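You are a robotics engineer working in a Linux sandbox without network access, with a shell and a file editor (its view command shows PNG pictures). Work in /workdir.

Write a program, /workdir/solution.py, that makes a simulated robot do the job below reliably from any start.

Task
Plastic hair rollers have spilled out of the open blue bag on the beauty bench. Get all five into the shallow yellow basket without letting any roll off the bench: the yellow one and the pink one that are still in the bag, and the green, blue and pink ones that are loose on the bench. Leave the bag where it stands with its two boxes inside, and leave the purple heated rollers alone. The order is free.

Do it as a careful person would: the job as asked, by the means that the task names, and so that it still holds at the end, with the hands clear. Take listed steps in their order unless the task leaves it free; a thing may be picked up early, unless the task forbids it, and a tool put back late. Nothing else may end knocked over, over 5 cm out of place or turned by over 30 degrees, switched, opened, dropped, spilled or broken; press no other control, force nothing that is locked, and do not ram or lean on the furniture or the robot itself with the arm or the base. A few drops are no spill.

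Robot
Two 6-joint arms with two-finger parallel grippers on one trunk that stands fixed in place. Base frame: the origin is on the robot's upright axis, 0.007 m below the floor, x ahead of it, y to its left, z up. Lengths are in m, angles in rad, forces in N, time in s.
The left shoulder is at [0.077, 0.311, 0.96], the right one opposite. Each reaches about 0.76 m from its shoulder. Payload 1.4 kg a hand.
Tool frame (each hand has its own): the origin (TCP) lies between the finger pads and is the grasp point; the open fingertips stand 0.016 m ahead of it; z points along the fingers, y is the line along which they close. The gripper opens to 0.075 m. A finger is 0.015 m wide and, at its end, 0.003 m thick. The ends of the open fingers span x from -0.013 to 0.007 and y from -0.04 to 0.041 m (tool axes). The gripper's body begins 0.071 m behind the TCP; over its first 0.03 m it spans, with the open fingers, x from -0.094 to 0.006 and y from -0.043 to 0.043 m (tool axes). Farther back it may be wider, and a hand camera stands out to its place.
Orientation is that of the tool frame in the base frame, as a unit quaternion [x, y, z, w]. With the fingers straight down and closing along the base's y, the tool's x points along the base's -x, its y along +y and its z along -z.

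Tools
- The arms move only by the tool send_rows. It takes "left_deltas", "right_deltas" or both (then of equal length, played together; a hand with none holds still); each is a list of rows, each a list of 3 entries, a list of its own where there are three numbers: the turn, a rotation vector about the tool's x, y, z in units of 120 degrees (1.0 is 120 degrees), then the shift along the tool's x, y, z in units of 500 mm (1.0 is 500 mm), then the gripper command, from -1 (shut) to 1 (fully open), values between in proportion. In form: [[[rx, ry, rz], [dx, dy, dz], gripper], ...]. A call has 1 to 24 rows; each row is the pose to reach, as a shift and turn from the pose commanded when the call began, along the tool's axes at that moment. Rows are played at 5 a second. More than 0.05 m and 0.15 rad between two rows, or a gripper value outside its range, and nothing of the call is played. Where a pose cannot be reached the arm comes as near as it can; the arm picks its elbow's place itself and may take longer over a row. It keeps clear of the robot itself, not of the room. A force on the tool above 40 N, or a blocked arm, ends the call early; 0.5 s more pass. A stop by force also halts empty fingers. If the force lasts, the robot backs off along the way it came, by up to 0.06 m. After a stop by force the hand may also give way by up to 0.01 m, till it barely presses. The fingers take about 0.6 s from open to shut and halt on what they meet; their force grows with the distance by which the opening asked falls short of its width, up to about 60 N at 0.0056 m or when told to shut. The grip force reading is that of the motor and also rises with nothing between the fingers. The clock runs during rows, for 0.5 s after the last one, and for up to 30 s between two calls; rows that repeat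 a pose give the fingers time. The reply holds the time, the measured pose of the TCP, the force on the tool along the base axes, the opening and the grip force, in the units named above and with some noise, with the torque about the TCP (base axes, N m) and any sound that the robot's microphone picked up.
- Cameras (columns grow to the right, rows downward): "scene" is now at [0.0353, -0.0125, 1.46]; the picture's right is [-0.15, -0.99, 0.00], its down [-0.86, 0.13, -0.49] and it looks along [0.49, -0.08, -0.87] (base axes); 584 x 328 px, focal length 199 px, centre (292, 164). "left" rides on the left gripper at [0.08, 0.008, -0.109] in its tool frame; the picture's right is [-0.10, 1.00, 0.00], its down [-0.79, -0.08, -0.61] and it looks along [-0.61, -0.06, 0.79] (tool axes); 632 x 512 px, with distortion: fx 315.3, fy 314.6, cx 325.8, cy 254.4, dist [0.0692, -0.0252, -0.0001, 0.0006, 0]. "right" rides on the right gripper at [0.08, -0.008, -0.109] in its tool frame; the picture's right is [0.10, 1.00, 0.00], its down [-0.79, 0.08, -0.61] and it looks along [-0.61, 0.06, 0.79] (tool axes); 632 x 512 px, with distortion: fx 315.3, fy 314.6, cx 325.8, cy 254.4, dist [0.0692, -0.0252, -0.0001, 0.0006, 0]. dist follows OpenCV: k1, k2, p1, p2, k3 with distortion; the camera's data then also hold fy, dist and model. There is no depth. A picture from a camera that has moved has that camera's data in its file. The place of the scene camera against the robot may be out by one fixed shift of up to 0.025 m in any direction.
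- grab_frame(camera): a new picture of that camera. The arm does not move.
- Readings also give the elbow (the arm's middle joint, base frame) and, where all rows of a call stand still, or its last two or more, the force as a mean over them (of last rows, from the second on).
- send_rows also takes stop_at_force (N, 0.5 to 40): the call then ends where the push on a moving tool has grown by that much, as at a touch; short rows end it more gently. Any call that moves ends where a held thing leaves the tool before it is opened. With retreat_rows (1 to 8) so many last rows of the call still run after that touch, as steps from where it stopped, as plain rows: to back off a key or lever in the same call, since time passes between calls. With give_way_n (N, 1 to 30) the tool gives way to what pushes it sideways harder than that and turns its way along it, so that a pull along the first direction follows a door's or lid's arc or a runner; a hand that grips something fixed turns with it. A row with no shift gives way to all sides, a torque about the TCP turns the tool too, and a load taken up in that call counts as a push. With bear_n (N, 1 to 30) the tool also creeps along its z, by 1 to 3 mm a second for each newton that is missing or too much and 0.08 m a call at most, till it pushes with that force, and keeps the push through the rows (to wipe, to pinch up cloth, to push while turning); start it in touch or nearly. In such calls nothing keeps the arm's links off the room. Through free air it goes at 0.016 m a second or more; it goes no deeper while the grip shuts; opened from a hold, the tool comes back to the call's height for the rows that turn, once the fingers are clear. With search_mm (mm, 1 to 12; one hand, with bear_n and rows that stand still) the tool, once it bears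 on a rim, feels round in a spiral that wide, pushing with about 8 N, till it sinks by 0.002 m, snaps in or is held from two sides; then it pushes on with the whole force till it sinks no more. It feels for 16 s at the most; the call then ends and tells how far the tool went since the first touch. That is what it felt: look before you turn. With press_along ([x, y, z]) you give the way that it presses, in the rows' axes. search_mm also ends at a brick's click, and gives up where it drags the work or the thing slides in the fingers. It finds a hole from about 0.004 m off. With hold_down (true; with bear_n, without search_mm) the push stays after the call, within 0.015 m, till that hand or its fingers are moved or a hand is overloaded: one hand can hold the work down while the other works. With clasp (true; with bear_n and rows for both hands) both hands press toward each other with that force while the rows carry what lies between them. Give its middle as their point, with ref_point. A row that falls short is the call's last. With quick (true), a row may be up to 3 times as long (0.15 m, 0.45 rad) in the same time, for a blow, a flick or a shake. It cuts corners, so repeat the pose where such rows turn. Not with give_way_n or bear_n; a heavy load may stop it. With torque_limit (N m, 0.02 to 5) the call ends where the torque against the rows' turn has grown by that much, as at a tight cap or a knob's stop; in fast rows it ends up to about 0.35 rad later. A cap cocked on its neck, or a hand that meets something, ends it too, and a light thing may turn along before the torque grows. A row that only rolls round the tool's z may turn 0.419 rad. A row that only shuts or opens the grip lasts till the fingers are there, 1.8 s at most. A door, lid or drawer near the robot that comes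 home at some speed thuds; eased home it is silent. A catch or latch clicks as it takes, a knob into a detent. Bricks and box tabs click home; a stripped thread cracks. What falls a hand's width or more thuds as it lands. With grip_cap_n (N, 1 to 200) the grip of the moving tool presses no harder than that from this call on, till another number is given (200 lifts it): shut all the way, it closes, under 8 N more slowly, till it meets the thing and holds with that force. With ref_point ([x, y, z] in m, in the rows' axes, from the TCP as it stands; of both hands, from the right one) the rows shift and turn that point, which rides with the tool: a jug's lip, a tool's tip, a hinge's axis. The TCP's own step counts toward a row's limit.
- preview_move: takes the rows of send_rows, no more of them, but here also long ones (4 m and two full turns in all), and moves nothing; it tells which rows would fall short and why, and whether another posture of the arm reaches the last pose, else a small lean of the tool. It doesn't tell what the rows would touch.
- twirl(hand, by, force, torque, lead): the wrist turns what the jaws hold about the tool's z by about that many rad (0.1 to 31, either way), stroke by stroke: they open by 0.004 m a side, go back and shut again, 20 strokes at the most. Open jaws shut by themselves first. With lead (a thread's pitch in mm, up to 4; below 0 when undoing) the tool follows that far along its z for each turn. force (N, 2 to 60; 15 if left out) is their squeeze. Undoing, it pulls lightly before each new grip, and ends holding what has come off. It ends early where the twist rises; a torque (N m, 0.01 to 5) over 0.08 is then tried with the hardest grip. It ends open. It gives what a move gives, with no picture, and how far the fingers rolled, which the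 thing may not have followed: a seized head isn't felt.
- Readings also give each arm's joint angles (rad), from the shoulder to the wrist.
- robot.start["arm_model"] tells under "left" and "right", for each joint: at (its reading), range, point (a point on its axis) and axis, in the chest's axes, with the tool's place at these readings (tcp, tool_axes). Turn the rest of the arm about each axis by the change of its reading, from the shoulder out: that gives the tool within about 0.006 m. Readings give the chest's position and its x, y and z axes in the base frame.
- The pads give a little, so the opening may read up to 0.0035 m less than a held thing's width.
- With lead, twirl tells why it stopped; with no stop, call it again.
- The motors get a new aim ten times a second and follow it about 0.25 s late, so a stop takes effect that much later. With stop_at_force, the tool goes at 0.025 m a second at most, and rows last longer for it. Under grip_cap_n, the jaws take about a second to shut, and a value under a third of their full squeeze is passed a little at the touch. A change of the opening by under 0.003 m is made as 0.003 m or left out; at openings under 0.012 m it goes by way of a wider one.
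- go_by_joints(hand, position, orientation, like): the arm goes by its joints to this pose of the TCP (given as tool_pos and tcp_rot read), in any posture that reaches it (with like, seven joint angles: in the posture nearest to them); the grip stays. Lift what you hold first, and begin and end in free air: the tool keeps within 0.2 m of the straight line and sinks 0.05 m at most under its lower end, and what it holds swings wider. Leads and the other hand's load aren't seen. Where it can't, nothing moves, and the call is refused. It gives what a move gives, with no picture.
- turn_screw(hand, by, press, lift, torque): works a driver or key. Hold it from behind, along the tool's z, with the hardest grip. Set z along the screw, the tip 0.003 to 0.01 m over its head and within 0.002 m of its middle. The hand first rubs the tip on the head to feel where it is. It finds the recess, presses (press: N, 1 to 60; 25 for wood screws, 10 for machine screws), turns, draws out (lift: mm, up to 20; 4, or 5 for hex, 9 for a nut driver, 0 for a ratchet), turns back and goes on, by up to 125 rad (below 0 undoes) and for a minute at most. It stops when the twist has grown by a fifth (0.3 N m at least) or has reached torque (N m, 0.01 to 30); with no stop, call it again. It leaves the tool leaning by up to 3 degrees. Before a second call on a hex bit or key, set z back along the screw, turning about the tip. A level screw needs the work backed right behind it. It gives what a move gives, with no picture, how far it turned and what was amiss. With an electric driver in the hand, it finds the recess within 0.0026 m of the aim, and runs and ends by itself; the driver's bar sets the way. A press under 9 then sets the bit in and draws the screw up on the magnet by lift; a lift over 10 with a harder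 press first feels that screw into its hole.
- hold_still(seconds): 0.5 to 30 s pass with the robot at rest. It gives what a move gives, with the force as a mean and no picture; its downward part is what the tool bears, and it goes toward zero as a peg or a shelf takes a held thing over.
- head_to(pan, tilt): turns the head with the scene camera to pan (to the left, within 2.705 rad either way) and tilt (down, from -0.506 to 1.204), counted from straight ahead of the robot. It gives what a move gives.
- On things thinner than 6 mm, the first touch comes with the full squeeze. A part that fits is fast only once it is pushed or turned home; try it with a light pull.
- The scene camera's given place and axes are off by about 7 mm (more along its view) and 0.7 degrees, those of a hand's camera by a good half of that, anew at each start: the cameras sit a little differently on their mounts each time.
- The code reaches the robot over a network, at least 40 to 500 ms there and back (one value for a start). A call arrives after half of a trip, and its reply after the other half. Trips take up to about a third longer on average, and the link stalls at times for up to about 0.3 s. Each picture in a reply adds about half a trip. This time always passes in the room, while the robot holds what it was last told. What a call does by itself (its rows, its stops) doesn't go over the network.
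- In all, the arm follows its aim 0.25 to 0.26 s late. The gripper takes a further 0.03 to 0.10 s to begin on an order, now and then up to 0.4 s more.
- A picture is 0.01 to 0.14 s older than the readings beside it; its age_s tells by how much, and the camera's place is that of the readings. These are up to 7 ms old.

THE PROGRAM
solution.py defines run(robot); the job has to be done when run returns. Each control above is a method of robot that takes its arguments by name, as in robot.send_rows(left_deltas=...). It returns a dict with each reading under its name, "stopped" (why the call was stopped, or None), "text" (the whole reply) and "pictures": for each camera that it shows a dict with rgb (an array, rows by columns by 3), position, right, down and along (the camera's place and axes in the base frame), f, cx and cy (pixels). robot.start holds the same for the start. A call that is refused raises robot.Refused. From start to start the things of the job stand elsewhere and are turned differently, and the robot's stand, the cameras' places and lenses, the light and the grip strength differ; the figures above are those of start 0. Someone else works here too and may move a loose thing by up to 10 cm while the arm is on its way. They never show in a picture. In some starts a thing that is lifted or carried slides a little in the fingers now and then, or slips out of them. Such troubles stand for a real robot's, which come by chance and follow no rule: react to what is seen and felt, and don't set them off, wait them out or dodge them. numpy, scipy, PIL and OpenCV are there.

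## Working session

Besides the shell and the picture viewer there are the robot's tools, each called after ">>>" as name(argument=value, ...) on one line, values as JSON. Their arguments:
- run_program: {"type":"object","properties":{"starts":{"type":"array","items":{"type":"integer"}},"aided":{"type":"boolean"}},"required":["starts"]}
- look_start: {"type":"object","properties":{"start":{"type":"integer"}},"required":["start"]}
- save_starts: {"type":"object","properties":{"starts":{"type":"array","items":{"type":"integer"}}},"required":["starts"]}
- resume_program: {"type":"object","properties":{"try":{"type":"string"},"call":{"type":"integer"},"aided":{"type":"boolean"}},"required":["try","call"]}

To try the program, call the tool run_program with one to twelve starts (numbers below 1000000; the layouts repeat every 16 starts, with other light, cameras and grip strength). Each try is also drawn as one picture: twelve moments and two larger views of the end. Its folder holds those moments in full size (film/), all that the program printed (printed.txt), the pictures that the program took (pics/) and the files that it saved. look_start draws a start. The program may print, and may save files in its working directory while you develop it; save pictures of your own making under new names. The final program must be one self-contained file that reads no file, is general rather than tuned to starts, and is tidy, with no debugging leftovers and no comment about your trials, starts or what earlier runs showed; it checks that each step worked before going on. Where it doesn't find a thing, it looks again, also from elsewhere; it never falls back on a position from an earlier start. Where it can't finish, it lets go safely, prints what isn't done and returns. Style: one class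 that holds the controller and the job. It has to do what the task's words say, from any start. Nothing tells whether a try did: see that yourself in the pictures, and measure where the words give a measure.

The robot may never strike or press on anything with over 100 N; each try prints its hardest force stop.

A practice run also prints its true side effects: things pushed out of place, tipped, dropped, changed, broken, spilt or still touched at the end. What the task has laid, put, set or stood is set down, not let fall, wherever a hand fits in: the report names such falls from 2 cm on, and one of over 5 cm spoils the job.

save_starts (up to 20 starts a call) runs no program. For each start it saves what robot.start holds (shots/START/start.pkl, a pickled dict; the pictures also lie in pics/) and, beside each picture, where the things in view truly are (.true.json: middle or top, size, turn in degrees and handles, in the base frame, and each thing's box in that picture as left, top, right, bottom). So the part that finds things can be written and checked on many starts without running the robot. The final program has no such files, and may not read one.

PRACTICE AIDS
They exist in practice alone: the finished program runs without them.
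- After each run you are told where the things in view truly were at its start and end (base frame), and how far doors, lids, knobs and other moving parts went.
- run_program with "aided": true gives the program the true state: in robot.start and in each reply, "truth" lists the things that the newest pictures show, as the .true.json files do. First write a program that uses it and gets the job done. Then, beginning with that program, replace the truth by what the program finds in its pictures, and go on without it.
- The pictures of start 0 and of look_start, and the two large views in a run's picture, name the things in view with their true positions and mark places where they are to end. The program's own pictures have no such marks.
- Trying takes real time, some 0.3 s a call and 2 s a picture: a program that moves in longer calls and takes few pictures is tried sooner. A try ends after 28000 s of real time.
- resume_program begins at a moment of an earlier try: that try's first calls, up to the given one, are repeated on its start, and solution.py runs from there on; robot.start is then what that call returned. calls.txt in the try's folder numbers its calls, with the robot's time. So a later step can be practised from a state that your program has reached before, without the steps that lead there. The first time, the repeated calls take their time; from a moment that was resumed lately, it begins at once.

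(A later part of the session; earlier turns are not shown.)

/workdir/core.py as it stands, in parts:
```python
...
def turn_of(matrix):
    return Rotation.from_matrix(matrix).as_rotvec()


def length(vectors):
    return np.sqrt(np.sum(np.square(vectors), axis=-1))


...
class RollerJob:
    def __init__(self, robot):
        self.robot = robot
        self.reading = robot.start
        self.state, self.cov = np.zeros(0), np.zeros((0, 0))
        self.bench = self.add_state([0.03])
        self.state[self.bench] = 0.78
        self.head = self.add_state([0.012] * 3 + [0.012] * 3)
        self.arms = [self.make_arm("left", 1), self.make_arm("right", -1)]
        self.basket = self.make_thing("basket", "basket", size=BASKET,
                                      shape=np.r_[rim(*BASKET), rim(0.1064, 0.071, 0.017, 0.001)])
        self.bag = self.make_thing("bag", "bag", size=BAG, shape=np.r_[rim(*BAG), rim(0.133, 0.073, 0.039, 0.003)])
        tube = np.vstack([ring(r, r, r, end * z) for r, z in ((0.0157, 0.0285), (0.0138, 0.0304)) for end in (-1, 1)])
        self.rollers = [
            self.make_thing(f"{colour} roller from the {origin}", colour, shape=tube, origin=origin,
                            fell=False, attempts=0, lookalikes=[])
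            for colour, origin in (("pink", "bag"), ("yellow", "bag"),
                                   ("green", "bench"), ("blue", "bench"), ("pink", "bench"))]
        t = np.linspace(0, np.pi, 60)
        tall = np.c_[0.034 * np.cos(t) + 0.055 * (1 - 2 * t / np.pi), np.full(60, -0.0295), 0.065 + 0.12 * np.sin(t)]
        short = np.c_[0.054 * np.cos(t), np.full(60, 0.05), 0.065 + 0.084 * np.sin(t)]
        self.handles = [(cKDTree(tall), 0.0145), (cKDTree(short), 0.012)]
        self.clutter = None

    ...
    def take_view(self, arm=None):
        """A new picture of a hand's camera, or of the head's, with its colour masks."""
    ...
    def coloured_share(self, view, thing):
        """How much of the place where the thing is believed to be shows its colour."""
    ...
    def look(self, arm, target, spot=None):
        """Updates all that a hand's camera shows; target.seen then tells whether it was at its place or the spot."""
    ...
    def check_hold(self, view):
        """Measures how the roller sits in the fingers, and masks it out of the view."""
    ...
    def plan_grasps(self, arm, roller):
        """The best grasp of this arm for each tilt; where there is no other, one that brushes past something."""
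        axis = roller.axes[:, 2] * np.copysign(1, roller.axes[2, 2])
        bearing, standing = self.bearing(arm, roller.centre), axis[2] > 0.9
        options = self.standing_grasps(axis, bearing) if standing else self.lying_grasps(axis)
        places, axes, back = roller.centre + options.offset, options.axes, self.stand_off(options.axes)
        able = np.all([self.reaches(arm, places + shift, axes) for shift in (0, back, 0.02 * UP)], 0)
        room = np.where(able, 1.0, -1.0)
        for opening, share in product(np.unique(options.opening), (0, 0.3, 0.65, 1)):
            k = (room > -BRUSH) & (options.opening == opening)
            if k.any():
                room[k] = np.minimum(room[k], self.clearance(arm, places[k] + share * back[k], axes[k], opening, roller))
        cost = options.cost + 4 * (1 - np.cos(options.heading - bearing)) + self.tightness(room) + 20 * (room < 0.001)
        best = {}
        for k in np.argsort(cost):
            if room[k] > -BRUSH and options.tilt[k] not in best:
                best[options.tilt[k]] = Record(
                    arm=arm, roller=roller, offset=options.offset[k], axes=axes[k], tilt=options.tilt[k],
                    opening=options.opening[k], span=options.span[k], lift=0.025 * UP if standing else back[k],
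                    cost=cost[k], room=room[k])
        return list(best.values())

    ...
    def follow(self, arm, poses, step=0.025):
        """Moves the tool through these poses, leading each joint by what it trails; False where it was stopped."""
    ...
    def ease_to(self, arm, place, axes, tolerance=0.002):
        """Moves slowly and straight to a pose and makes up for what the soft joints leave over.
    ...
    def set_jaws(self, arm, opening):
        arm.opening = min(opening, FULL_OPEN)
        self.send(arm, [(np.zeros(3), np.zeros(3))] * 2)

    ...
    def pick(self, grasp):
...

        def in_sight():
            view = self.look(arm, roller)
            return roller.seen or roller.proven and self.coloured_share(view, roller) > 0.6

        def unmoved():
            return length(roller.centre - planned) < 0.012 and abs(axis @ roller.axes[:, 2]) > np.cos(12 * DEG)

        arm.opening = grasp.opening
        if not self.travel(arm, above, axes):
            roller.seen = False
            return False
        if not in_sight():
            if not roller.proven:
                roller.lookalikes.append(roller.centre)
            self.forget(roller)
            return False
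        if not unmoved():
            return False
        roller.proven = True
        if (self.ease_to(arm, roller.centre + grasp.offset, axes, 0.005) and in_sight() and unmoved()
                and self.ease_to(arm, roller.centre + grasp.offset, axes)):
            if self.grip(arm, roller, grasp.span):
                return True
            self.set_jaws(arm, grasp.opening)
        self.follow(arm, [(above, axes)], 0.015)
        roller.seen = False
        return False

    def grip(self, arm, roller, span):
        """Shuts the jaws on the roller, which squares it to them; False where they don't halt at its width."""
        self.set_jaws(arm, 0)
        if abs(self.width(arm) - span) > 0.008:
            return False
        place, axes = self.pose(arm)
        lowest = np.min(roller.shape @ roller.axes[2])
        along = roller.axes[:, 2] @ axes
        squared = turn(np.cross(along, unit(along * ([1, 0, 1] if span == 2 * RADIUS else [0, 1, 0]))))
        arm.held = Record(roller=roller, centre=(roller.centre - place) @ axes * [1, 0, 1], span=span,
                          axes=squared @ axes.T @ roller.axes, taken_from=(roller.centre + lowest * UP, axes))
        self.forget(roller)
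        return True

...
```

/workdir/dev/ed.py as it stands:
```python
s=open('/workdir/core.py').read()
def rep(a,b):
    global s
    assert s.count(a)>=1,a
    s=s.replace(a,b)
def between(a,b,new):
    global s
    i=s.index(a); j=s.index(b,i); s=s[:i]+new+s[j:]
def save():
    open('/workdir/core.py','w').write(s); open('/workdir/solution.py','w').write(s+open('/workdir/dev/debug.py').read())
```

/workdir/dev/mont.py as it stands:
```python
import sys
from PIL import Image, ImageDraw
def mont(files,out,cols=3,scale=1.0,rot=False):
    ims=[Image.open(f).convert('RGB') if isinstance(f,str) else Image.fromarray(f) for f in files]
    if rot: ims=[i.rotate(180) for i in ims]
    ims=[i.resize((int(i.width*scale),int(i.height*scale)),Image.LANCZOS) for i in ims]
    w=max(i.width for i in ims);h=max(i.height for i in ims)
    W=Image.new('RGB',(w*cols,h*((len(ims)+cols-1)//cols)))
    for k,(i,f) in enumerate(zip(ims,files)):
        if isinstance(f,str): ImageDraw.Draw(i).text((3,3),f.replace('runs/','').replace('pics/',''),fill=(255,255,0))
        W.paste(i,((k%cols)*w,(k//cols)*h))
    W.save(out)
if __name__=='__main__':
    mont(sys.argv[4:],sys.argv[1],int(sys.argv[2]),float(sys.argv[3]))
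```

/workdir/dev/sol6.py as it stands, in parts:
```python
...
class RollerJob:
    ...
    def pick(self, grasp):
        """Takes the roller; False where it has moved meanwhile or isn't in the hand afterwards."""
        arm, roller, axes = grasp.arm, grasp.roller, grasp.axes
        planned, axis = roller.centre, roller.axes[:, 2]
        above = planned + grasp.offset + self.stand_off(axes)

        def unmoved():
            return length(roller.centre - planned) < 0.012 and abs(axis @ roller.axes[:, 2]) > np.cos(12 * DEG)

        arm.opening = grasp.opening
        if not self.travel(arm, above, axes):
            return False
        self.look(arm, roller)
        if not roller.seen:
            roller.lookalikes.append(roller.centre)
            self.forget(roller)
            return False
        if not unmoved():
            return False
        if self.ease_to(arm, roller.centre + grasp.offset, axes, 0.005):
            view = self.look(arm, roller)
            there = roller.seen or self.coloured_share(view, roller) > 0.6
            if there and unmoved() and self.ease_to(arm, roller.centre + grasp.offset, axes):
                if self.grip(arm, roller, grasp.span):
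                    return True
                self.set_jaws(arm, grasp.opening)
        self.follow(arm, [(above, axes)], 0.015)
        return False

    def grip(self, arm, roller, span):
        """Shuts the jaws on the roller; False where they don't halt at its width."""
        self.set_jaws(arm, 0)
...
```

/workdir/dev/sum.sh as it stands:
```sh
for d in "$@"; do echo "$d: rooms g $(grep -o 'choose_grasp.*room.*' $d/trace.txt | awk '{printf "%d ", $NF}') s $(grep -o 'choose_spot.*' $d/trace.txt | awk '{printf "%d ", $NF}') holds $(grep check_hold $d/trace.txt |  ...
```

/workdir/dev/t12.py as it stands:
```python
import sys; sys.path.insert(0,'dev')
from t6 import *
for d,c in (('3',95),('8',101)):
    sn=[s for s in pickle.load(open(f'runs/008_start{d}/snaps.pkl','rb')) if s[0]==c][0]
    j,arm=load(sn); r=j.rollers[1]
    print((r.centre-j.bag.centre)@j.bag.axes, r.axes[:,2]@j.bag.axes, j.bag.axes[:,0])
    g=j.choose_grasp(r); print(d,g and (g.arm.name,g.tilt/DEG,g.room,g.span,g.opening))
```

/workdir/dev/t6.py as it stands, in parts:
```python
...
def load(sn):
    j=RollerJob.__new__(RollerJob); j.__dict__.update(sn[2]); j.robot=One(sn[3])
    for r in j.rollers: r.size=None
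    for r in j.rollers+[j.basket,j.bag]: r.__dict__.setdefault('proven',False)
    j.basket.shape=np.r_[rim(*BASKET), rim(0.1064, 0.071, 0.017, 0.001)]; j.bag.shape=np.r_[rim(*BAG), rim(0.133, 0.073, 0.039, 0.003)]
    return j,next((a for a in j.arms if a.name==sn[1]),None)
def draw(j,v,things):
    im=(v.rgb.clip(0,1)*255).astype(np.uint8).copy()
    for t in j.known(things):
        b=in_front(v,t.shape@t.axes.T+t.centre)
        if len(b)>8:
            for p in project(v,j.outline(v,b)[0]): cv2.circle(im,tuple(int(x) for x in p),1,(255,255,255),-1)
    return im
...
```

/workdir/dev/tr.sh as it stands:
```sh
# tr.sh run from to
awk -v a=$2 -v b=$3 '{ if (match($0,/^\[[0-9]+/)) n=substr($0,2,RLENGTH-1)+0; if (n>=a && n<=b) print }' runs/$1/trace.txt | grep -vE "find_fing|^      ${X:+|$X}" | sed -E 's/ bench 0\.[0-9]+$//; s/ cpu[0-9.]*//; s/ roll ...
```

>>> run_program(starts=[3,4,11,12,14,6], aided=true)

```text
start 3: the program ran to its end; ended at 224 s after 126 calls; force stops 0; side effects: none; picture: runs/010_start3/film.png
truly, at the start (base frame, m): hair roller middle [0.381, 0.223, 0.804], turned 129.0 degrees; peg basket top [0.432, 0.05, 0.777], turned -93.0 degrees; hair roller middle [0.472, 0.236, 0.804], turned 94.0 degrees; hair roller middle [0.541, 0.36, 0.804], turned -119.0 degrees; hair roller middle [0.496, -0.128, 0.872], turned 92.0 degrees; hair roller middle [0.497, -0.32, 0.888], turned 84.0 degrees; peg basket middle [0.432, 0.05, 0.799], turned -93.0 degrees; prayer beads box middle [0.487, -0.146, 0.812], turned 92.0 degrees; baby bag middle [0.499, -0.223, 0.875], turned 92.0 degrees; laundry soap box middle [0.492, -0.271, 0.821], turned 84.0 degrees; gel nail on its stand middle [0.646, 0.111, 0.79], turned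 92.0 degrees; gel nail on its stand middle [0.647, 0.056, 0.79], turned 92.0 degrees; used foundation brush middle [0.434, 0.495, 0.786], turned 92.0 degrees; dish of henna paste middle [0.662, 0.252, 0.784], turned 92.0 degrees; beauty bench second drawer middle [0.553, 0.051, 0.664], slid to 0.0 (shut 0.0, open 0.311)
truly, at the end (base frame, m): hair roller middle [0.439, -0.01, 0.793], turned 66.0 degrees; peg basket top [0.433, 0.049, 0.777], turned -93.0 degrees; hair roller middle [0.457, 0.034, 0.808], turned 35.0 degrees; hair roller middle [0.413, 0.122, 0.808], turned -154.0 degrees; hair roller middle [0.447, 0.105, 0.808], turned 175.0 degrees; hair roller middle [0.382, 0.059, 0.793], turned -11.0 degrees; used foundation brush middle [0.434, 0.495, 0.786], turned 92.0 degrees; used foundation brush middle [0.479, 0.496, 0.786], turned 92.0 degrees
truly, parts that move: beauty bench second drawer slides from 0 (shut) to 311 (open) mm: 0 at the start, 0 to 0 on the way, 0 at the end; ultrasonic cleaner start key slides from 0 (shut) to 3 (open) mm: -0 at the start, -0 to -0 on the way, -0 at the end; nail lamp 60 second key slides from 0 (shut) to 3 (open) mm: -0 at the start, -0 to -0 on the way, -0 at the end; nail lamp 30 second key slides from 0 (shut) to 3 (open) mm: -0 at the start, -0 to -0 on the way, -0 at the end; wax warmer dial turns from 0 (shut) to 160 (open) degrees: 0 at the start, 0 to 0 on the way, 0 at the end; beauty bench third drawer slides from 0 (shut) to 311 (open) mm: 0 at the start, 0 to 0 on the way, 0 at the end; ultrasonic cleaner lid turns from 0 (shut) to 105 (open) degrees: -0 at the start, -0 to -0 on the way, -0 at the end; beauty bench first drawer slides from 0 (shut) to 311 (open) mm: 0 at the start, 0 to 0 on the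 way, 0 at the end
All five rollers are in the basket.

start 4: the program ran to its end; ended at 249 s after 130 calls; force stops 0; side effects: none; picture: runs/010_start4/film.png
truly, at the start (base frame, m): hair roller middle [0.416, 0.202, 0.809], turned -17.0 degrees; peg basket top [0.483, 0.09, 0.782], turned -173.0 degrees; hair roller middle [0.564, 0.288, 0.809], turned 94.0 degrees; hair roller middle [0.477, 0.29, 0.809], turned -23.0 degrees; hair roller middle [0.502, -0.074, 0.877], turned 97.0 degrees; hair roller middle [0.521, -0.266, 0.893], turned 90.0 degrees; used foundation brush middle [0.383, 0.54, 0.79], turned 97.0 degrees; used foundation brush middle [0.428, 0.545, 0.79], turned 97.0 degrees; prayer beads box middle [0.495, -0.093, 0.817], turned 97.0 degrees; baby bag middle [0.514, -0.168, 0.88], turned 97.0 degrees; laundry soap box middle [0.511, -0.217, 0.825], turned 90.0 degrees; peg basket middle [0.483, 0.09, 0.804], turned -173.0 degrees; border henna block middle [0.616, 0.463, 0.805], turned 97.0 degrees
truly, at the end (base frame, m): hair roller middle [0.536, 0.084, 0.813], turned 19.0 degrees; peg basket top [0.483, 0.09, 0.782], turned -173.0 degrees; hair roller middle [0.489, 0.066, 0.813], turned 97.0 degrees; hair roller middle [0.522, 0.131, 0.813], turned -93.0 degrees; hair roller middle [0.412, 0.068, 0.813], turned 130.0 degrees; hair roller middle [0.438, 0.11, 0.813], turned 159.0 degrees; used foundation brush middle [0.383, 0.54, 0.79], turned 97.0 degrees; used foundation brush middle [0.428, 0.545, 0.79], turned 97.0 degrees
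truly, parts that move: ultrasonic cleaner start key slides from 0 (shut) to 3 (open) mm: -0 at the start, -0 to -0 on the way, -0 at the end; beauty bench second drawer slides from 0 (shut) to 311 (open) mm: 0 at the start, 0 to 0 on the way, 0 at the end; nail lamp 60 second key slides from 0 (shut) to 3 (open) mm: -0 at the start, -0 to -0 on the way, -0 at the end; beauty bench third drawer slides from 0 (shut) to 311 (open) mm: 0 at the start, 0 to 0 on the way, 0 at the end; wax warmer dial turns from 0 (shut) to 160 (open) degrees: 0 at the start, 0 to 0 on the way, 0 at the end; ultrasonic cleaner lid turns from 0 (shut) to 105 (open) degrees: -0 at the start, -0 to -0 on the way, -0 at the end; nail lamp 30 second key slides from 0 (shut) to 3 (open) mm: -0 at the start, -0 to -0 on the way, -0 at the end; brush washer key slides from 0 (shut) to 3 (open) mm: -0 at the start, -0 to -0 on the way, -0 at the end
All five rollers are in the basket.

start 11: the program ran to its end; ended at 466 s after 192 calls; force stops 0; side effects: hair roller was dropped, not set down; hair roller was let fall 16 cm into its place; picture: runs/010_start11/film.png
truly, at the start (base frame, m): hair roller middle [0.362, 0.276, 0.806], turned -99.0 degrees; peg basket top [0.446, 0.058, 0.779], turned -9.0 degrees; hair roller middle [0.45, 0.296, 0.806], turned -99.0 degrees; hair roller middle [0.43, 0.364, 0.806], turned -39.0 degrees; hair roller middle [0.485, -0.091, 0.874], turned 93.0 degrees; hair roller middle [0.491, -0.283, 0.89], turned 86.0 degrees; prayer beads box middle [0.478, -0.109, 0.814], turned 93.0 degrees; baby bag middle [0.491, -0.186, 0.877], turned 93.0 degrees; peg basket middle [0.446, 0.058, 0.801], turned -9.0 degrees; laundry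 soap box middle [0.485, -0.234, 0.823], turned 86.0 degrees; gel nail on its stand middle [0.63, 0.152, 0.793], turned 93.0 degrees; gel nail on its stand middle [0.633, 0.097, 0.793], turned 93.0 degrees; used foundation brush middle [0.41, 0.53, 0.788], turned 93.0 degrees; dish of henna paste middle [0.643, 0.292, 0.786], turned 93.0 degrees; gel nail on its stand middle [0.636, 0.042, 0.793], turned 93.0 degrees; beauty bench second drawer middle [0.539, 0.089, 0.666], slid to 0.0 (shut 0.0, open 0.311)
truly, at the end (base frame, m): hair roller middle [0.373, 0.057, 0.81], turned -131.0 degrees; peg basket top [0.447, 0.057, 0.779], turned -9.0 degrees; hair roller middle [0.475, 0.082, 0.81], turned -163.0 degrees; hair roller middle [0.5, 0.036, 0.81], turned -99.0 degrees; hair roller middle [0.414, 0.018, 0.81], turned -161.0 degrees; hair roller middle [0.468, -0.112, 0.859], turned -130.0 degrees; used foundation brush middle [0.41, 0.53, 0.788], turned 93.0 degrees; used foundation brush middle [0.455, 0.532, 0.788], turned 93.0 degrees
truly, parts that move: beauty bench second drawer slides from 0 (shut) to 311 (open) mm: 0 at the start, 0 to 0 on the way, 0 at the end; ultrasonic cleaner start key slides from 0 (shut) to 3 (open) mm: -0 at the start, -0 to -0 on the way, -0 at the end; nail lamp 60 second key slides from 0 (shut) to 3 (open) mm: -0 at the start, -0 to -0 on the way, -0 at the end; beauty bench third drawer slides from 0 (shut) to 311 (open) mm: 0 at the start, 0 to 0 on the way, 0 at the end; wax warmer dial turns from 0 (shut) to 160 (open) degrees: 0 at the start, 0 to 0 on the way, 0 at the end; ultrasonic cleaner lid turns from 0 (shut) to 105 (open) degrees: -0 at the start, -0 to -0 on the way, -0 at the end; brush washer key slides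 from 0 (shut) to 3 (open) mm: -0 at the start, -0 to -0 on the way, -0 at the end; beauty bench first drawer slides from 0 (shut) to 311 (open) mm: 0 at the start, 0 to 0 on the way, 0 at the end
Not seen in the basket: yellow roller from the bag

start 12: the program ran to its end; ended at 227 s after 139 calls; force stops 0; side effects: none; picture: runs/010_start12/film.png
truly, at the start (base frame, m): hair roller middle [0.525, 0.261, 0.813], turned 90.0 degrees; peg basket top [0.548, 0.036, 0.786], turned -4.0 degrees; hair roller middle [0.64, 0.346, 0.813], turned 138.0 degrees; hair roller middle [0.546, 0.195, 0.813], turned -137.0 degrees; hair roller middle [0.572, -0.102, 0.881], turned 89.0 degrees; prayer beads box middle [0.563, -0.12, 0.821], turned 89.0 degrees; baby bag middle [0.571, -0.197, 0.884], turned 89.0 degrees; peg basket middle [0.548, 0.036, 0.808], turned -4.0 degrees; used foundation brush middle [0.543, 0.523, 0.795], turned 89.0 degrees; laundry soap box middle [0.561, -0.245, 0.83], turned 82.0 degrees; used foundation brush middle [0.588, 0.522, 0.795], turned 89.0 degrees
truly, at the end (base frame, m): hair roller middle [0.547, 0.011, 0.817], turned 140.0 degrees; peg basket top [0.548, 0.036, 0.786], turned -4.0 degrees; hair roller middle [0.492, 0.064, 0.817], turned 142.0 degrees; hair roller middle [0.537, 0.058, 0.817], turned 165.0 degrees; hair roller middle [0.587, 0.019, 0.817], turned 145.0 degrees; hair roller middle [0.483, -0.002, 0.817], turned 102.0 degrees; used foundation brush middle [0.543, 0.523, 0.795], turned 89.0 degrees
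truly, parts that move: ultrasonic cleaner start key slides from 0 (shut) to 3 (open) mm: -0 at the start, -0 to -0 on the way, -0 at the end; beauty bench second drawer slides from 0 (shut) to 311 (open) mm: 0 at the start, 0 to 0 on the way, 0 at the end; nail lamp 60 second key slides from 0 (shut) to 3 (open) mm: -0 at the start, -0 to -0 on the way, -0 at the end; ultrasonic cleaner lid turns from 0 (shut) to 105 (open) degrees: -0 at the start, -0 to -0 on the way, -0 at the end; nail lamp 30 second key slides from 0 (shut) to 3 (open) mm: -0 at the start, -0 to -0 on the way, -0 at the end; beauty bench third drawer slides from 0 (shut) to 311 (open) mm: 0 at the start, 0 to 0 on the way, 0 at the end; wax warmer dial turns from 0 (shut) to 160 (open) degrees: 0 at the start, 0 to 0 on the way, 0 at the end; brush washer key slides from 0 (shut) to 3 (open) mm: -0 at the start, -0 to -0 on the way, -0 at the end
All five rollers are in the basket.

start 14: the program ran to its end; ended at 647 s after 326 calls; force stops 0; side effects: hair roller on the floor; picture: runs/010_start14/film.png
truly, at the start (base frame, m): hair roller middle [0.414, 0.196, 0.802], turned 76.0 degrees; peg basket top [0.475, 0.048, 0.775], turned -26.0 degrees; hair roller middle [0.579, 0.263, 0.802], turned -124.0 degrees; hair roller middle [0.41, 0.303, 0.802], turned 56.0 degrees; hair roller middle [0.488, -0.164, 0.87], turned 89.0 degrees; hair roller middle [0.48, -0.356, 0.886], turned 82.0 degrees; peg basket middle [0.475, 0.048, 0.797], turned -26.0 degrees; prayer beads box middle [0.479, -0.182, 0.81], turned 89.0 degrees; baby bag middle [0.487, -0.259, 0.873], turned 89.0 degrees; laundry soap box middle [0.478, -0.307, 0.819], turned 82.0 degrees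; gel nail on its stand middle [0.65, 0.067, 0.789], turned 89.0 degrees; used foundation brush middle [0.456, 0.461, 0.784], turned 89.0 degrees; gel nail on its stand middle [0.649, 0.012, 0.789], turned 89.0 degrees; dish of henna paste middle [0.673, 0.207, 0.783], turned 89.0 degrees; gel nail on its stand middle [0.647, -0.043, 0.789], turned 89.0 degrees
truly, at the end (base frame, m): hair roller middle [0.428, 0.084, 0.791], turned -119.0 degrees; peg basket top [0.475, 0.048, 0.775], turned -26.0 degrees; hair roller middle [0.535, 0.033, 0.806], turned -141.0 degrees; hair roller middle [0.51, -0.295, 0.007], turned -113.0 degrees; hair roller middle [0.471, 0.01, 0.806], turned 148.0 degrees; hair roller middle [0.495, 0.061, 0.806], turned 94.0 degrees; used foundation brush middle [0.456, 0.461, 0.784], turned 89.0 degrees; used foundation brush middle [0.501, 0.46, 0.784], turned 89.0 degrees; laundry soap box middle [0.479, -0.307, 0.819], turned 79.0 degrees
truly, parts that move: beauty bench second drawer slides from 0 (shut) to 311 (open) mm: 0 at the start, 0 to 0 on the way, 0 at the end; ultrasonic cleaner start key slides from 0 (shut) to 3 (open) mm: -0 at the start, -0 to -0 on the way, -0 at the end; ultrasonic cleaner lid turns from 0 (shut) to 105 (open) degrees: -0 at the start, -0 to -0 on the way, -0 at the end; nail lamp 60 second key slides from 0 (shut) to 3 (open) mm: -0 at the start, -0 to -0 on the way, -0 at the end; nail lamp 30 second key slides from 0 (shut) to 3 (open) mm: -0 at the start, -0 to -0 on the way, -0 at the end; beauty bench third drawer slides from 0 (shut) to 311 (open) mm: 0 at the start, 0 to 0 on the way, 0 at the end; wax warmer dial turns from 0 (shut) to 160 (open) degrees: 0 at the start, 0 to 0 on the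 way, 0 at the end; nail lamp tray slides from 0 (shut) to 110 (open) mm: 0 at the start, 0 to 0 on the way, 0 at the end
Not seen in the basket: blue roller from the bench

start 6: the program ran to its end; ended at 290 s after 162 calls; force stops 0; side effects: none; picture: runs/010_start6/film.png
truly, at the start (base frame, m): hair roller middle [0.531, 0.147, 0.82], turned 9.0 degrees; peg basket top [0.546, 0.014, 0.793], turned 3.0 degrees; hair roller middle [0.546, 0.26, 0.82], turned 31.0 degrees; hair roller middle [0.45, 0.289, 0.82], turned -128.0 degrees; hair roller middle [0.544, -0.135, 0.888], turned 94.0 degrees; hair roller middle [0.555, -0.327, 0.904], turned 87.0 degrees; laundry soap box middle [0.547, -0.278, 0.836], turned 87.0 degrees; baby bag middle [0.552, -0.23, 0.891], turned 94.0 degrees; prayer beads box middle [0.537, -0.154, 0.828], turned 95.0 degrees; peg basket middle [0.546, 0.014, 0.815], turned 3.0 degrees; used foundation brush middle [0.453, 0.484, 0.801], turned 94.0 degrees; beauty bench third drawer middle [0.633, -0.497, 0.68], slid to 0.0 (shut 0.0, open 0.311); used foundation brush middle [0.498, 0.487, 0.801], turned 94.0 degrees; tarnished bangle middle [0.732, -0.417, 0.8], turned 94.0 degrees
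truly, at the end (base frame, m): hair roller middle [0.578, 0.04, 0.824], turned -31.0 degrees; peg basket top [0.549, 0.016, 0.793], turned 3.0 degrees; hair roller middle [0.52, 0.039, 0.809], turned 27.0 degrees; hair roller middle [0.541, -0.013, 0.824], turned -176.0 degrees; hair roller middle [0.606, 0.009, 0.824], turned 125.0 degrees; hair roller middle [0.486, 0.005, 0.824], turned 133.0 degrees; used foundation brush middle [0.453, 0.484, 0.801], turned 94.0 degrees; used foundation brush middle [0.498, 0.487, 0.801], turned 94.0 degrees; practice pad middle [0.431, 0.804, 0.793], turned -86.0 degrees
truly, parts that move: beauty bench third drawer slides from 0 (shut) to 311 (open) mm: 0 at the start, 0 to 0 on the way, 0 at the end; ultrasonic cleaner start key slides from 0 (shut) to 3 (open) mm: -0 at the start, -0 to -0 on the way, -0 at the end; beauty bench second drawer slides from 0 (shut) to 311 (open) mm: 0 at the start, 0 to 0 on the way, 0 at the end; nail lamp 60 second key slides from 0 (shut) to 3 (open) mm: -0 at the start, -0 to -0 on the way, -0 at the end; nail lamp tray slides from 0 (shut) to 110 (open) mm: 0 at the start, 0 to 0 on the way, 0 at the end; nail lamp 30 second key slides from 0 (shut) to 3 (open) mm: -0 at the start, -0 to -0 on the way, -0 at the end; wax warmer dial turns from 0 (shut) to 160 (open) degrees: 0 at the start, 0 to 0 on the way, 0 at the end; ultrasonic cleaner lid turns from 0 (shut) to 105 (open) degrees: -0 at the start, -0 to -0 on the way, -0 at the end
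All five rollers are in the basket.
```

```bash
cd /workdir && cp solution.py /tmp/sol010.py && python3 dev/snap.py /tmp/sol010.py 'runs/010_*' >/dev/null; for s in 3 4 11 12 14 6; do echo "== $s"; grep -E "FAULT slide|check_hold|fetch.*True" runs/010_start$s/trace.txt | awk '/FAULT/{on=1; printf "\n%s %s %s %s %s:", $3,$8,$9,$10,$11; next} /fetch/{on=0} on{sub(/.*None /,""); sub(/axis/,""); gsub(/ +/," "); printf " %s", $0}' | cut -c1-200; echo; done; bash dev/tr.sh 010_start11 28 200 | grep -E "yellow bag|yellow \[|yellow None|plan_way|STOP" | grep -v fetch | sed 's/ |.*//' | cut -c1-100 | head -40
```

```text
== 3

pink [-2.4, 1.3, 9.4] 2: [15.9, 0.2, 17.8] [-0.05 -0.13 0.99]
pink [-4.4, 0.7, 3.6] 1: [14.9, 0.5, 17.0] [-0.08 0.01 1. ] [15.1, 0.5, 16.0] [ 0.05 -0.02 1. ] [14.9, 0.3, 16.4] [0.02 0. 1. ]
blue [-5.3, -0.6, 9.7] 0: [14.7, 0.3, 16.6] [-0.04 0.03 1. ] [14.5, 0.3, 16.8] [-0.02 0.02 1. ]

== 4

pink [-3.6, 1.4, 5.1] 2: [10.0, 0.0, 12.1] [0.05 0.02 1. ]
green [-1.9, 3.9, 8.5] 8: [14.6, 0.0, 18.2] [ 0.13 -0.06 0.99]
pink [-1.0, 0.0, 4.5] 0: [12.5, -0.1, 13.5] [-0.14 0.02 0.99]

== 11

pink [-1.9, 1.3, 4.5] 10: [13.4, 0.6, 11.1] [0.01 0.04 1. ]
green [-3.2, 0.2, 6.5] 0: [14.3, -0.3, 16.8] [-0.05 0.03 1. ] [14.3, -0.2, 16.1] [ 0.01 -0. 1. ]
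pink [-4.3, 0.0, 3.0] 8: [11.8, -0.2, 13.5] [ 0.01 -0. 1. ]

== 12

pink [-1.5, 0.7, 8.4] 2: [17.4, -0.1, 14.2] [-0.09 -0.07 0.99]
yellow [-4.2, -2.0, 7.7] 0: [13.5, 0.0, 21.7] [-0.59 -0.14 0.79] [13.5, 0.0, 21.7] [-0.28 -0.12 0.95] [12.4, 0.1, 19.8] [-0.26 -0.17 0.95] [12.3, 0.1, 18.7] [-0.13 -0.13 0.98]
blue [-3.6, 0.6, 3.3] -2: [11.4, -0.6, 12.6] [-0.01 0. 1. ]

== 14

pink [-1.4, 0.9, 5.9] -6: [13.5, 0.1, 15.3] [-0.12 -0.16 0.98] [13.6, 0.1, 15.0] [ 0.01 -0. 1. ]
yellow [-4.4, -2.3, 4.4] 8: [9.7, 0.3, 15.6] [ 0.02 -0. 1. ]
pink [-5.0, 0.4, 2.5] -1: [4.4, -0.3, 12.7] [-0.09 0.05 0.99]

== 6

pink [-4.5, 2.6, 6.7] 10: [10.7, -0.2, 13.2] [-0.01 -0.01 1. ]
blue [-5.3, 0.2, 7.1] 15: [13.9, -0.5, 17.2] [ 0.1 -0.26 0.96] [13.9, -0.5, 17.4] [ 0.01 -0.02 1. ]
green [-5.0, 2.1, 2.0] 13: [8.7, -0.3, 11.7] [ 0.17 -0.16 0.97] [8.7, -0.3, 11.7] [0.01 0. 1. ]

[30] look right True yellow [485, -286, 113] az1.00 err[-4, -3, 2]
FAULT drop yellow bag [467, -72, 263]
[39] seek_roller True yellow [462, -114, 86] az-0.00 err[-5, -3, 6]
[39] look right True yellow [462, -114, 86] az-0.00 err[-5, -3, 6]
[39] choose_grasp == yellow bag left head -71 tilt 30 open 0.060 off [-15, 13, 6] room 2.9
[42] choose_grasp == yellow bag left head -70 tilt 30 open 0.060 off [-15, 12, 6] room 3.0
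[44] choose_grasp == yellow bag left head -71 tilt 38 open 0.060 off [-15, 13, 6] room 1.8
[64] choose_grasp == yellow bag left head -71 tilt 46 open 0.060 off [-15, 13, 6] room 1.3
[78] choose_grasp == yellow bag left head -71 tilt 46 open 0.060 off [-15, 13, 6] room 1.1
[94] choose_grasp == yellow bag left head -71 tilt 46 open 0.060 off [-15, 13, 6] room 1.1
[112] choose_grasp == yellow bag left head -71 tilt 46 open 0.060 off [-15, 13, 6] room 1.3
[114] look left True yellow [463, -114, 83] az0.00 err[-4, -3, 1]
[117] look left False yellow [463, -114, 83] az0.00 err[-4, -3, 1]
[121] choose_grasp == yellow bag left head -71 tilt 46 open 0.060 off [-15, 13, 6] room 1.3
[124] look left True yellow [463, -114, 83] az0.00 err[-4, -3, 1]
[128] look left False yellow [463, -114, 83] az0.00 err[-4, -2, 1]
[132] choose_grasp == yellow bag left head -71 tilt 46 open 0.060 off [-15, 13, 6] room 1.3
[135] look left True yellow [463, -114, 83] az0.00 err[-5, -2, 1]
[138] look left False yellow [463, -114, 83] az0.00 err[-5, -2, 1]
[142] choose_grasp == yellow bag left head -71 tilt 46 open 0.060 off [-15, 13, 6] room 1.4
[145] look left True yellow [463, -114, 83] az0.00 err[-5, -2, 1]
[148] look left False yellow [463, -114, 83] az0.00 err[-5, -2, 1]
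[152] choose_grasp == yellow bag left head -71 tilt 46 open 0.060 off [-15, 13, 6] room 1.4
[155] look left True yellow [463, -114, 83] az0.00 err[-5, -2, 1]
[158] look left False yellow [463, -114, 83] az0.00 err[-5, -2, 1]
[162] choose_grasp == yellow bag left head -71 tilt 46 open 0.060 off [-15, 13, 6] room 1.5
[165] look left True yellow [463, -114, 83] az0.00 err[-5, -2, 1]
[168] look left False yellow [463, -114, 83] az-0.00 err[-5, -2, 1]
[172] choose_grasp == yellow bag left head -71 tilt 46 open 0.060 off [-15, 13, 6] room 1.5
[175] look left True yellow [463, -114, 83] az-0.00 err[-5, -2, 1]
[178] look left False yellow [463, -114, 83] az-0.00 err[-5, -2, 1]
[186] look right True yellow [463, -114, 83] az-0.00 err[-4, -2, 1]
[186] search yellow bag True
[191] look right True yellow [463, -114, 83] az-0.00 err[-4, -2, 1]
[191] search yellow bag True
Not seen in the basket: yellow bag
```

```bash
cd /workdir && bash dev/tr.sh 010_start12 30 52 | grep -E "FAULT|check_hold|choose_spot|look|set_jaws" | sed 's/ |.*//' | cut -c1-110; C=$(bash dev/tr.sh 010_start12 30 52 | grep check_hold | head -3 | sed -E 's/^\[([0-9]+).*/\1/' | paste -sd,); cat > dev/t16.py <<'E'
import sys; sys.path.insert(0,'dev')
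from t6 import *
d,cs=sys.argv[1].split(':'); ims=[];ms=[]
for sn in pickle.load(open(f'runs/{d}/snaps.pkl','rb')):
    if sn[0] in map(int,cs.split(',')):
        j,arm=load(sn); v=j.take_view(arm); fs=[]; f0=j.fit
        j.fit=lambda *a:(fs.append(f0(*a)),fs[-1])[1]
        j.check_hold(v); print(sn[0],[(round(f.quality,2),round(f.seen,2)) for f in fs])
        ims.append(draw(j,v,[Record(shape=arm.held.roller.shape,centre=f.centre,axes=f.axes) for f in fs])[:330,130:480]); ms.append(np.uint8(255*np.dstack([v.masks[arm.held.roller.colour]]*3))[:330,130:480])
mont(ims+ms,'/tmp/a.png',len(ims),1.0)
E
python3 dev/t16.py 010_start12:$C
```

```text
[32] look right True yellow [577, -283, 113] az1.00 err[14, 10, 1]
[33] set_jaws 0.000 -> 0.0307 12.3N
FAULT slide yellow bag [-4, -2, 7] 0
[34] set_jaws 0.050 -> 0.0499 0.0N
[36] set_jaws 0.000 -> 0.031 13.2N
FAULT basket [80, -38, 0]
[37] choose_spot [14, -12, 4] head 14 tilt 46 room 14.8
[40] check_hold None [13, 0, 21] axis [-0.59 -0.14  0.79]
[40] look right False basket [642, 8, -0] az1.00 err[94, -27]
[42] check_hold None [13, 0, 21] axis [-0.28 -0.12  0.95]
[42] look right False basket [568, 77, 0] az1.00 err[20, 41]
[44] check_hold None [12, 0, 19] axis [-0.26 -0.17  0.95]
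[44] look right True basket [562, 51, 0] az1.00 err[14, 15]
[44] choose_spot [57, 37, 4] head 51 tilt 22 room 14.7
[46] check_hold None [12, 0, 18] axis [-0.13 -0.13  0.98]
[46] look right True basket [562, 52, -0] az1.00 err[14, 16]
[51] set_jaws 0.060 -> 0.06 0.0N
40 [(np.float64(0.39), np.float64(0.64)), (np.float64(0.69), np.float64(0.74))]
42 [(np.float64(0.57), np.float64(0.73)), (np.float64(0.62), np.float64(0.73))]
44 [(np.float64(0.63), np.float64(0.72)), (np.float64(0.61), np.float64(0.72))]
```

View /tmp/a.png

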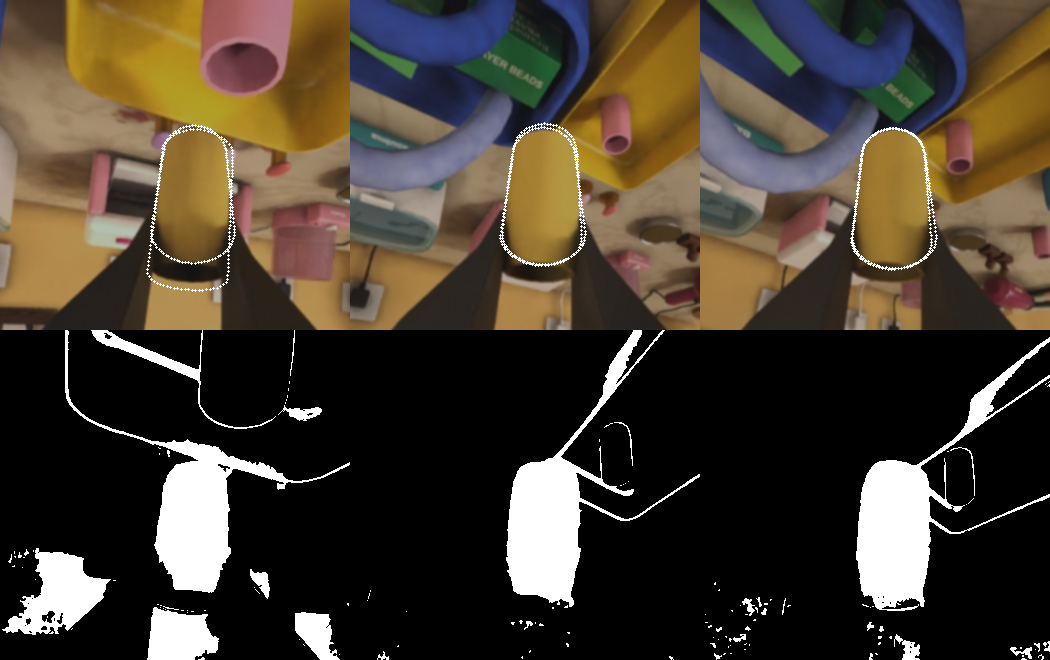

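```bash
cd /workdir && python3 - <<'E'
import sys; sys.path.insert(0,'/workdir/dev')
from ed import *
rep('''        def in_sight():
            view = self.look(arm, roller)
            return roller.seen or roller.proven and self.coloured_share(view, roller) > 0.6

''','')
rep('''        if not in_sight():
''','''        view = self.look(arm, roller)
        if not (roller.seen or roller.proven and self.coloured_share(view, roller) > 0.6):
''')
between('''        roller.proven = True
        if (self.ease_to''','''    def grip(self''','''        if self.ease_to(arm, roller.centre + grasp.offset, axes, 0.005):
            self.look(arm, roller)
            if unmoved() and self.ease_to(arm, roller.centre + grasp.offset, axes):
                if self.grip(arm, roller, grasp.span):
                    return True
                self.set_jaws(arm, grasp.opening)
        self.follow(arm, [(above, axes)], 0.015)
        roller.seen = False
        roller.failed_axes.append(axes)
        return False

''')
rep('''attempts=0, lookalikes=[])''','''attempts=0, lookalikes=[], failed_axes=[])''')
rep('''        best = {}
        for k in np.argsort(cost):''','''        for failed in roller.failed_axes:
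            cost += 10 * (length(turn_of(axes @ failed.T)) < 0.2)
        best = {}
        for k in np.argsort(cost):''')
save()
E
awk 'length>120{print FILENAME": "FNR": "length}' core.py; python3 -m pyflakes core.py 2>&1 | head; python3 dev/t12.py 2>&1 | tail -3
```

```text
core.py: 107: 124
core.py: 393: 121
core.py: 657: 121
core.py: 700: 121
core.py: 765: 121
core.py: 892: 124
core.py: 1015: 123
python3.13: No module named pyflakes
    for failed in roller.failed_axes:
                  ^^^^^^^^^^^^^^^^^^
AttributeError: 'types.SimpleNamespace' object has no attribute 'failed_axes'
```

```bash
cd /workdir && sed -i "s/r.__dict__.setdefault('proven',False)/r.__dict__.setdefault('proven',False); r.__dict__.setdefault('failed_axes',[])/" dev/t6.py && for n in 107 393 657 700 765 892 1015; do sed -n "${n}p" core.py; done; sed -n '/    # The job/,$p' core.py
```

```text
    return corner_distance(np.abs(outside(vessel, points) + thickness / 2) - thickness / 2, points[..., 2] - vessel.size[3])
            slope = np.stack([np.sum((project(view, points + 1e-5 * m) - pixels) * normals, 1) for m in moves], 1) / 1e-5
                                  np.kron(np.eye(2), view.tool) @ np.diag(sigmas) ** 2 @ np.kron(np.eye(2), view.tool.T))
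            gap[near] = np.minimum(gap[near], corner_distance(length(local[:, :2]) - RADIUS, np.abs(local[:, 2]) - HALF))
                room[k] = np.minimum(room[k], self.clearance(arm, places[k] + share * back[k], axes[k], opening, roller))
                wanted = np.min([room - 0.002 + 0.2 * length(places - place) for room, (place, _) in zip(at_ends, ends)], 0)
        return any(self.inspect(arm, roller, spot, swivel, tilt * DEG) for swivel, tilt in ((0, 6), (0.5, 24), (-0.5, 24)))
    # The job

    def in_basket(self, roller):
        return roller.centre is not None and outside(self.basket, roller.centre) < -0.008

    def waiting(self):
        """The rollers still to be fetched whose places are known: fallen ones, those in the bag, then near to far."""
        rollers = [r for r in self.known(self.rollers) if not self.in_basket(r) and r.attempts < ATTEMPTS]
        return sorted(rollers, key=lambda r: (r.attempts // 3, not r.fell, r.origin != "bag", r.colour == "yellow",
                                              min(length(r.centre - arm.base) for arm in self.arms)))

    def holds(self, arm):
        return arm.held is not None and self.width(arm) > RADIUS

    def inspect(self, arm, target, spot, swivel, tilt):
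        """Looks for the target at a spot of the bench from well above it."""
        self.make_room_for(arm)
        heading = self.bearing(arm, spot) + swivel
        tilts = tilt + np.arange(0, 44, 4) * DEG
        axes, rays = attitude(heading, tilts), attitude(heading, tilts + 13 * DEG)[:, :, 2]
        places = spot * [1, 1, 0] + 0.33 * rays / rays[:, 2:] - axes @ arm.lens
        able = self.reaches(arm, places, axes) & (self.clearance(arm, places, axes, FULL_OPEN, held=arm.held) > 0.02)
        if not (able.any() and self.travel(arm, places[able][0], axes[able][0])):
            return False
        self.look(arm, target, spot)
        return target.seen

    def survey(self, arm):
        """Learns the arm's errors and the basket's place from a look at the basket and its surroundings."""
        spot = self.basket.centre + [0, 0.06 * arm.sign, 0]
        found = any(self.inspect(arm, self.basket, spot, swivel, tilt * DEG)
                    for swivel, tilt in ((0, 26), (0.25, 16), (-0.25, 30)))
        arm.surveyed |= found
        return found

    def look_round(self, arm, roller, spot):
        return any(self.inspect(arm, roller, spot, swivel, tilt * DEG) for swivel, tilt in ((0, 6), (0.5, 24), (-0.5, 24)))

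    def search(self, roller):
        """Looks for a roller with the hands' cameras: at its last place, in the basket and the bag, and beside them."""
        last = roller.last if roller.centre is None else roller.centre
        spots = [last, self.basket.centre, self.bag.centre,
                 self.basket.centre + [0, 0.27, 0], self.bag.centre - [0, 0.25, 0]]
        for spot in [spot for spot in spots if spot is not None]:
            for arm in sorted(self.arms, key=lambda a: length(a.base - spot)):
                if arm.sign * spot[1] > -0.15 and (arm.surveyed or self.survey(arm)):
                    if self.look_round(arm, roller, spot):
                        return True
        roller.proven = False
        return False

    def pick(self, grasp):
        """Takes the roller; False where it has moved meanwhile or isn't in the hand afterwards."""
        arm, roller, axes = grasp.arm, grasp.roller, grasp.axes
        planned, axis = roller.centre, roller.axes[:, 2]
        above = planned + grasp.offset + self.stand_off(axes)

        def unmoved():
            return length(roller.centre - planned) < 0.012 and abs(axis @ roller.axes[:, 2]) > np.cos(12 * DEG)

        arm.opening = grasp.opening
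        if not self.travel(arm, above, axes):
            roller.seen = False
            return False
        view = self.look(arm, roller)
        if not (roller.seen or roller.proven and self.coloured_share(view, roller) > 0.6):
            if not roller.proven:
                roller.lookalikes.append(roller.centre)
            self.forget(roller)
            return False
        if not unmoved():
            return False
        if self.ease_to(arm, roller.centre + grasp.offset, axes, 0.005):
            self.look(arm, roller)
            if unmoved() and self.ease_to(arm, roller.centre + grasp.offset, axes):
                if self.grip(arm, roller, grasp.span):
                    return True
                self.set_jaws(arm, grasp.opening)
        self.follow(arm, [(above, axes)], 0.015)
        roller.seen = False
        roller.failed_axes.append(axes)
        return False

    def grip(self, arm, roller, span):
        """Shuts the jaws on the roller, which squares it to them; False where they don't halt at its width."""
        self.set_jaws(arm, 0)
        if abs(self.width(arm) - span) > 0.008:
            return False
        place, axes = self.pose(arm)
        lowest = np.min(roller.shape @ roller.axes[2])
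        along = roller.axes[:, 2] @ axes
        squared = turn(np.cross(along, unit(along * ([1, 0, 1] if span == 2 * RADIUS else [0, 1, 0]))))
        arm.held = Record(roller=roller, centre=(roller.centre - place) @ axes * [1, 0, 1], span=span,
                          axes=squared @ axes.T @ roller.axes, taken_from=(roller.centre + lowest * UP, axes))
        self.forget(roller)
        return True

    def deliver(self, arm):
        """Carries the held roller to a free spot in the basket and sets it down there."""
        surveyed = False
        for _ in range(5):
            spot = self.choose_spot(arm) if self.holds(arm) else None
            if spot is None:
                return False
            held, axis = arm.held, arm.held.axes[:, 2]
            planned = self.resting_place(held, self.basket.centre + self.basket.axes @ spot.local, spot.axes)
            if not (self.travel(arm, planned + HOVER * UP, spot.axes) and self.holds(arm)):
                continue
            view = self.look(arm, self.basket)
            if not (self.basket.seen or surveyed and self.coloured_share(view, self.basket) > 0.4):
                surveyed = self.survey(arm)
                continue
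            foot = self.basket.centre + self.basket.axes @ spot.local
            place = self.resting_place(held, foot, spot.axes)
            room = self.room_to_set_down(arm, held, place[None], spot.axes[None])[0]
            as_planned = length(place - planned) < 0.015 and abs(axis @ held.axes[:, 2]) > np.cos(10 * DEG)
            if as_planned and room > min(spot.room - 0.003, 0.006) and self.set_down(arm, foot, spot.axes):
                return True
        return False

    def set_down(self, arm, foot, axes):
        """Lowers the held roller onto a point, lets go only if it got there, and lifts the hand clear."""
        held = arm.held
        place = self.resting_place(held, foot, axes)
        for roller in filter(self.in_basket, self.rollers):
            roller.seen = False
        down = (self.ease_to(arm, place + 0.008 * UP, axes, 0.004) and self.follow(arm, [(place, axes)], 0.004)
                and self.ease_to(arm, place, axes, 0.004))
        if not self.holds(arm):
            return False
        if down:
            place, now = self.pose(arm)
            roomy = self.clearance(arm, place[None], now[None], held.span + 0.028)[0] > 0.008
            self.set_jaws(arm, held.span + (0.028 if roomy else 0.016))
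            arm.held = None
            self.assume(held.roller, place + now @ held.centre, now @ held.axes, [0.004, 0.004, 0.003, 0.1, 0.1, 0.2])
        self.follow(arm, [(place + HOVER * UP, axes)], 0.015)
        return down

    def put_back(self, arm):
        """Sets the held roller down where it was taken from."""
        foot, axes = arm.held.taken_from
        above = self.resting_place(arm.held, foot, axes) + self.stand_off(axes)
        return self.travel(arm, above, axes) and self.holds(arm) and self.set_down(arm, foot, axes)

    def let_go(self, arm):
        """Lowers the held roller straight down as far as there is room, and opens the hand there."""
        place, axes = self.pose(arm)
        lowest = self.resting_place(arm.held, BASKET_FLOOR * UP, axes)[2]
        places = place - np.outer(np.linspace(0, max(place[2] - lowest, 0), 60), UP)
        room = self.room_to_set_down(arm, arm.held, places, np.tile(axes, (60, 1, 1)))
        self.follow(arm, [(places[np.cumprod(room[1:] > 0).sum()], axes)], 0.012)
        self.set_jaws(arm, arm.held.span + 0.016)
        self.follow(arm, [(place + 0.02 * UP, axes)], 0.015)

    def look_after_fall(self, arm):
        """Looks for the roller that has left this hand on the way."""
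        roller, arm.held = arm.held.roller, None
        roller.last, roller.fell = self.pose(arm)[0], True
        arm.opening = FULL_OPEN
        self.look_round(arm, roller, roller.last)

    def fetch(self, roller, grasp):
        """One attempt at bringing a roller into the basket."""
        if not grasp.arm.surveyed:
            roller.attempts += not self.survey(grasp.arm)
            return
        arm = grasp.arm
        roller.attempts += 1
        self.make_room_for(arm)
        if not self.pick(grasp):
            return
        place, axes = self.pose(arm)
        self.follow(arm, [(place + grasp.lift, axes)], 0.012)
        for _ in range(3):
            if self.deliver(arm) or self.holds(arm) and self.put_back(arm):
                self.look(arm, roller)
                return
        if self.holds(arm):
            self.let_go(arm)
        self.look_after_fall(arm)

    def fetch_all(self):
        """Fetches the waiting rollers in turn, cramped ones last, till one of them has to be looked for."""
        while True:
            best = None
            for grasp in filter(None, map(self.choose_grasp, self.waiting())):
                if best is None or grasp.room > best.room:
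                    best = grasp
                if best.room > 0.008:
                    break
            if best is None:
                return
            self.fetch(best.roller, best)
            if best.roller.centre is None or not best.roller.seen:
                return

    def work(self):
        """Looks and fetches in rounds, from another pose of the head after each round that brought nothing."""
        for arm in self.arms:
            self.find_fingertips(self.make_view(self.reading["pictures"][arm.name], arm))
        idle = 0
        while idle < len(HEAD_POSES):
            attempts = sum(roller.attempts for roller in self.rollers)
            if self.look_over_bench(*HEAD_POSES[idle], anywhere=idle > 0):
                for roller in self.rollers:
                    if roller.centre is None or not roller.seen or idle and not self.in_basket(roller):
                        self.search(roller)
                if all(roller.seen and self.in_basket(roller) for roller in self.rollers):
                    return
                self.fetch_all()
            idle += attempts == sum(roller.attempts for roller in self.rollers)

    def run(self):
        try:
            self.work()
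        except (self.robot.Refused, np.linalg.LinAlgError) as trouble:
            print("Can't go on:", trouble)
        for arm in self.arms:
            if self.holds(arm):
                self.let_go(arm)
            self.park(arm)
        missing = [roller.name for roller in self.rollers if not (roller.seen and self.in_basket(roller))]
        print("Not seen in the basket: " + ", ".join(missing) if missing else "All five rollers are in the basket.")


def run(robot):
    RollerJob(robot).run()
```

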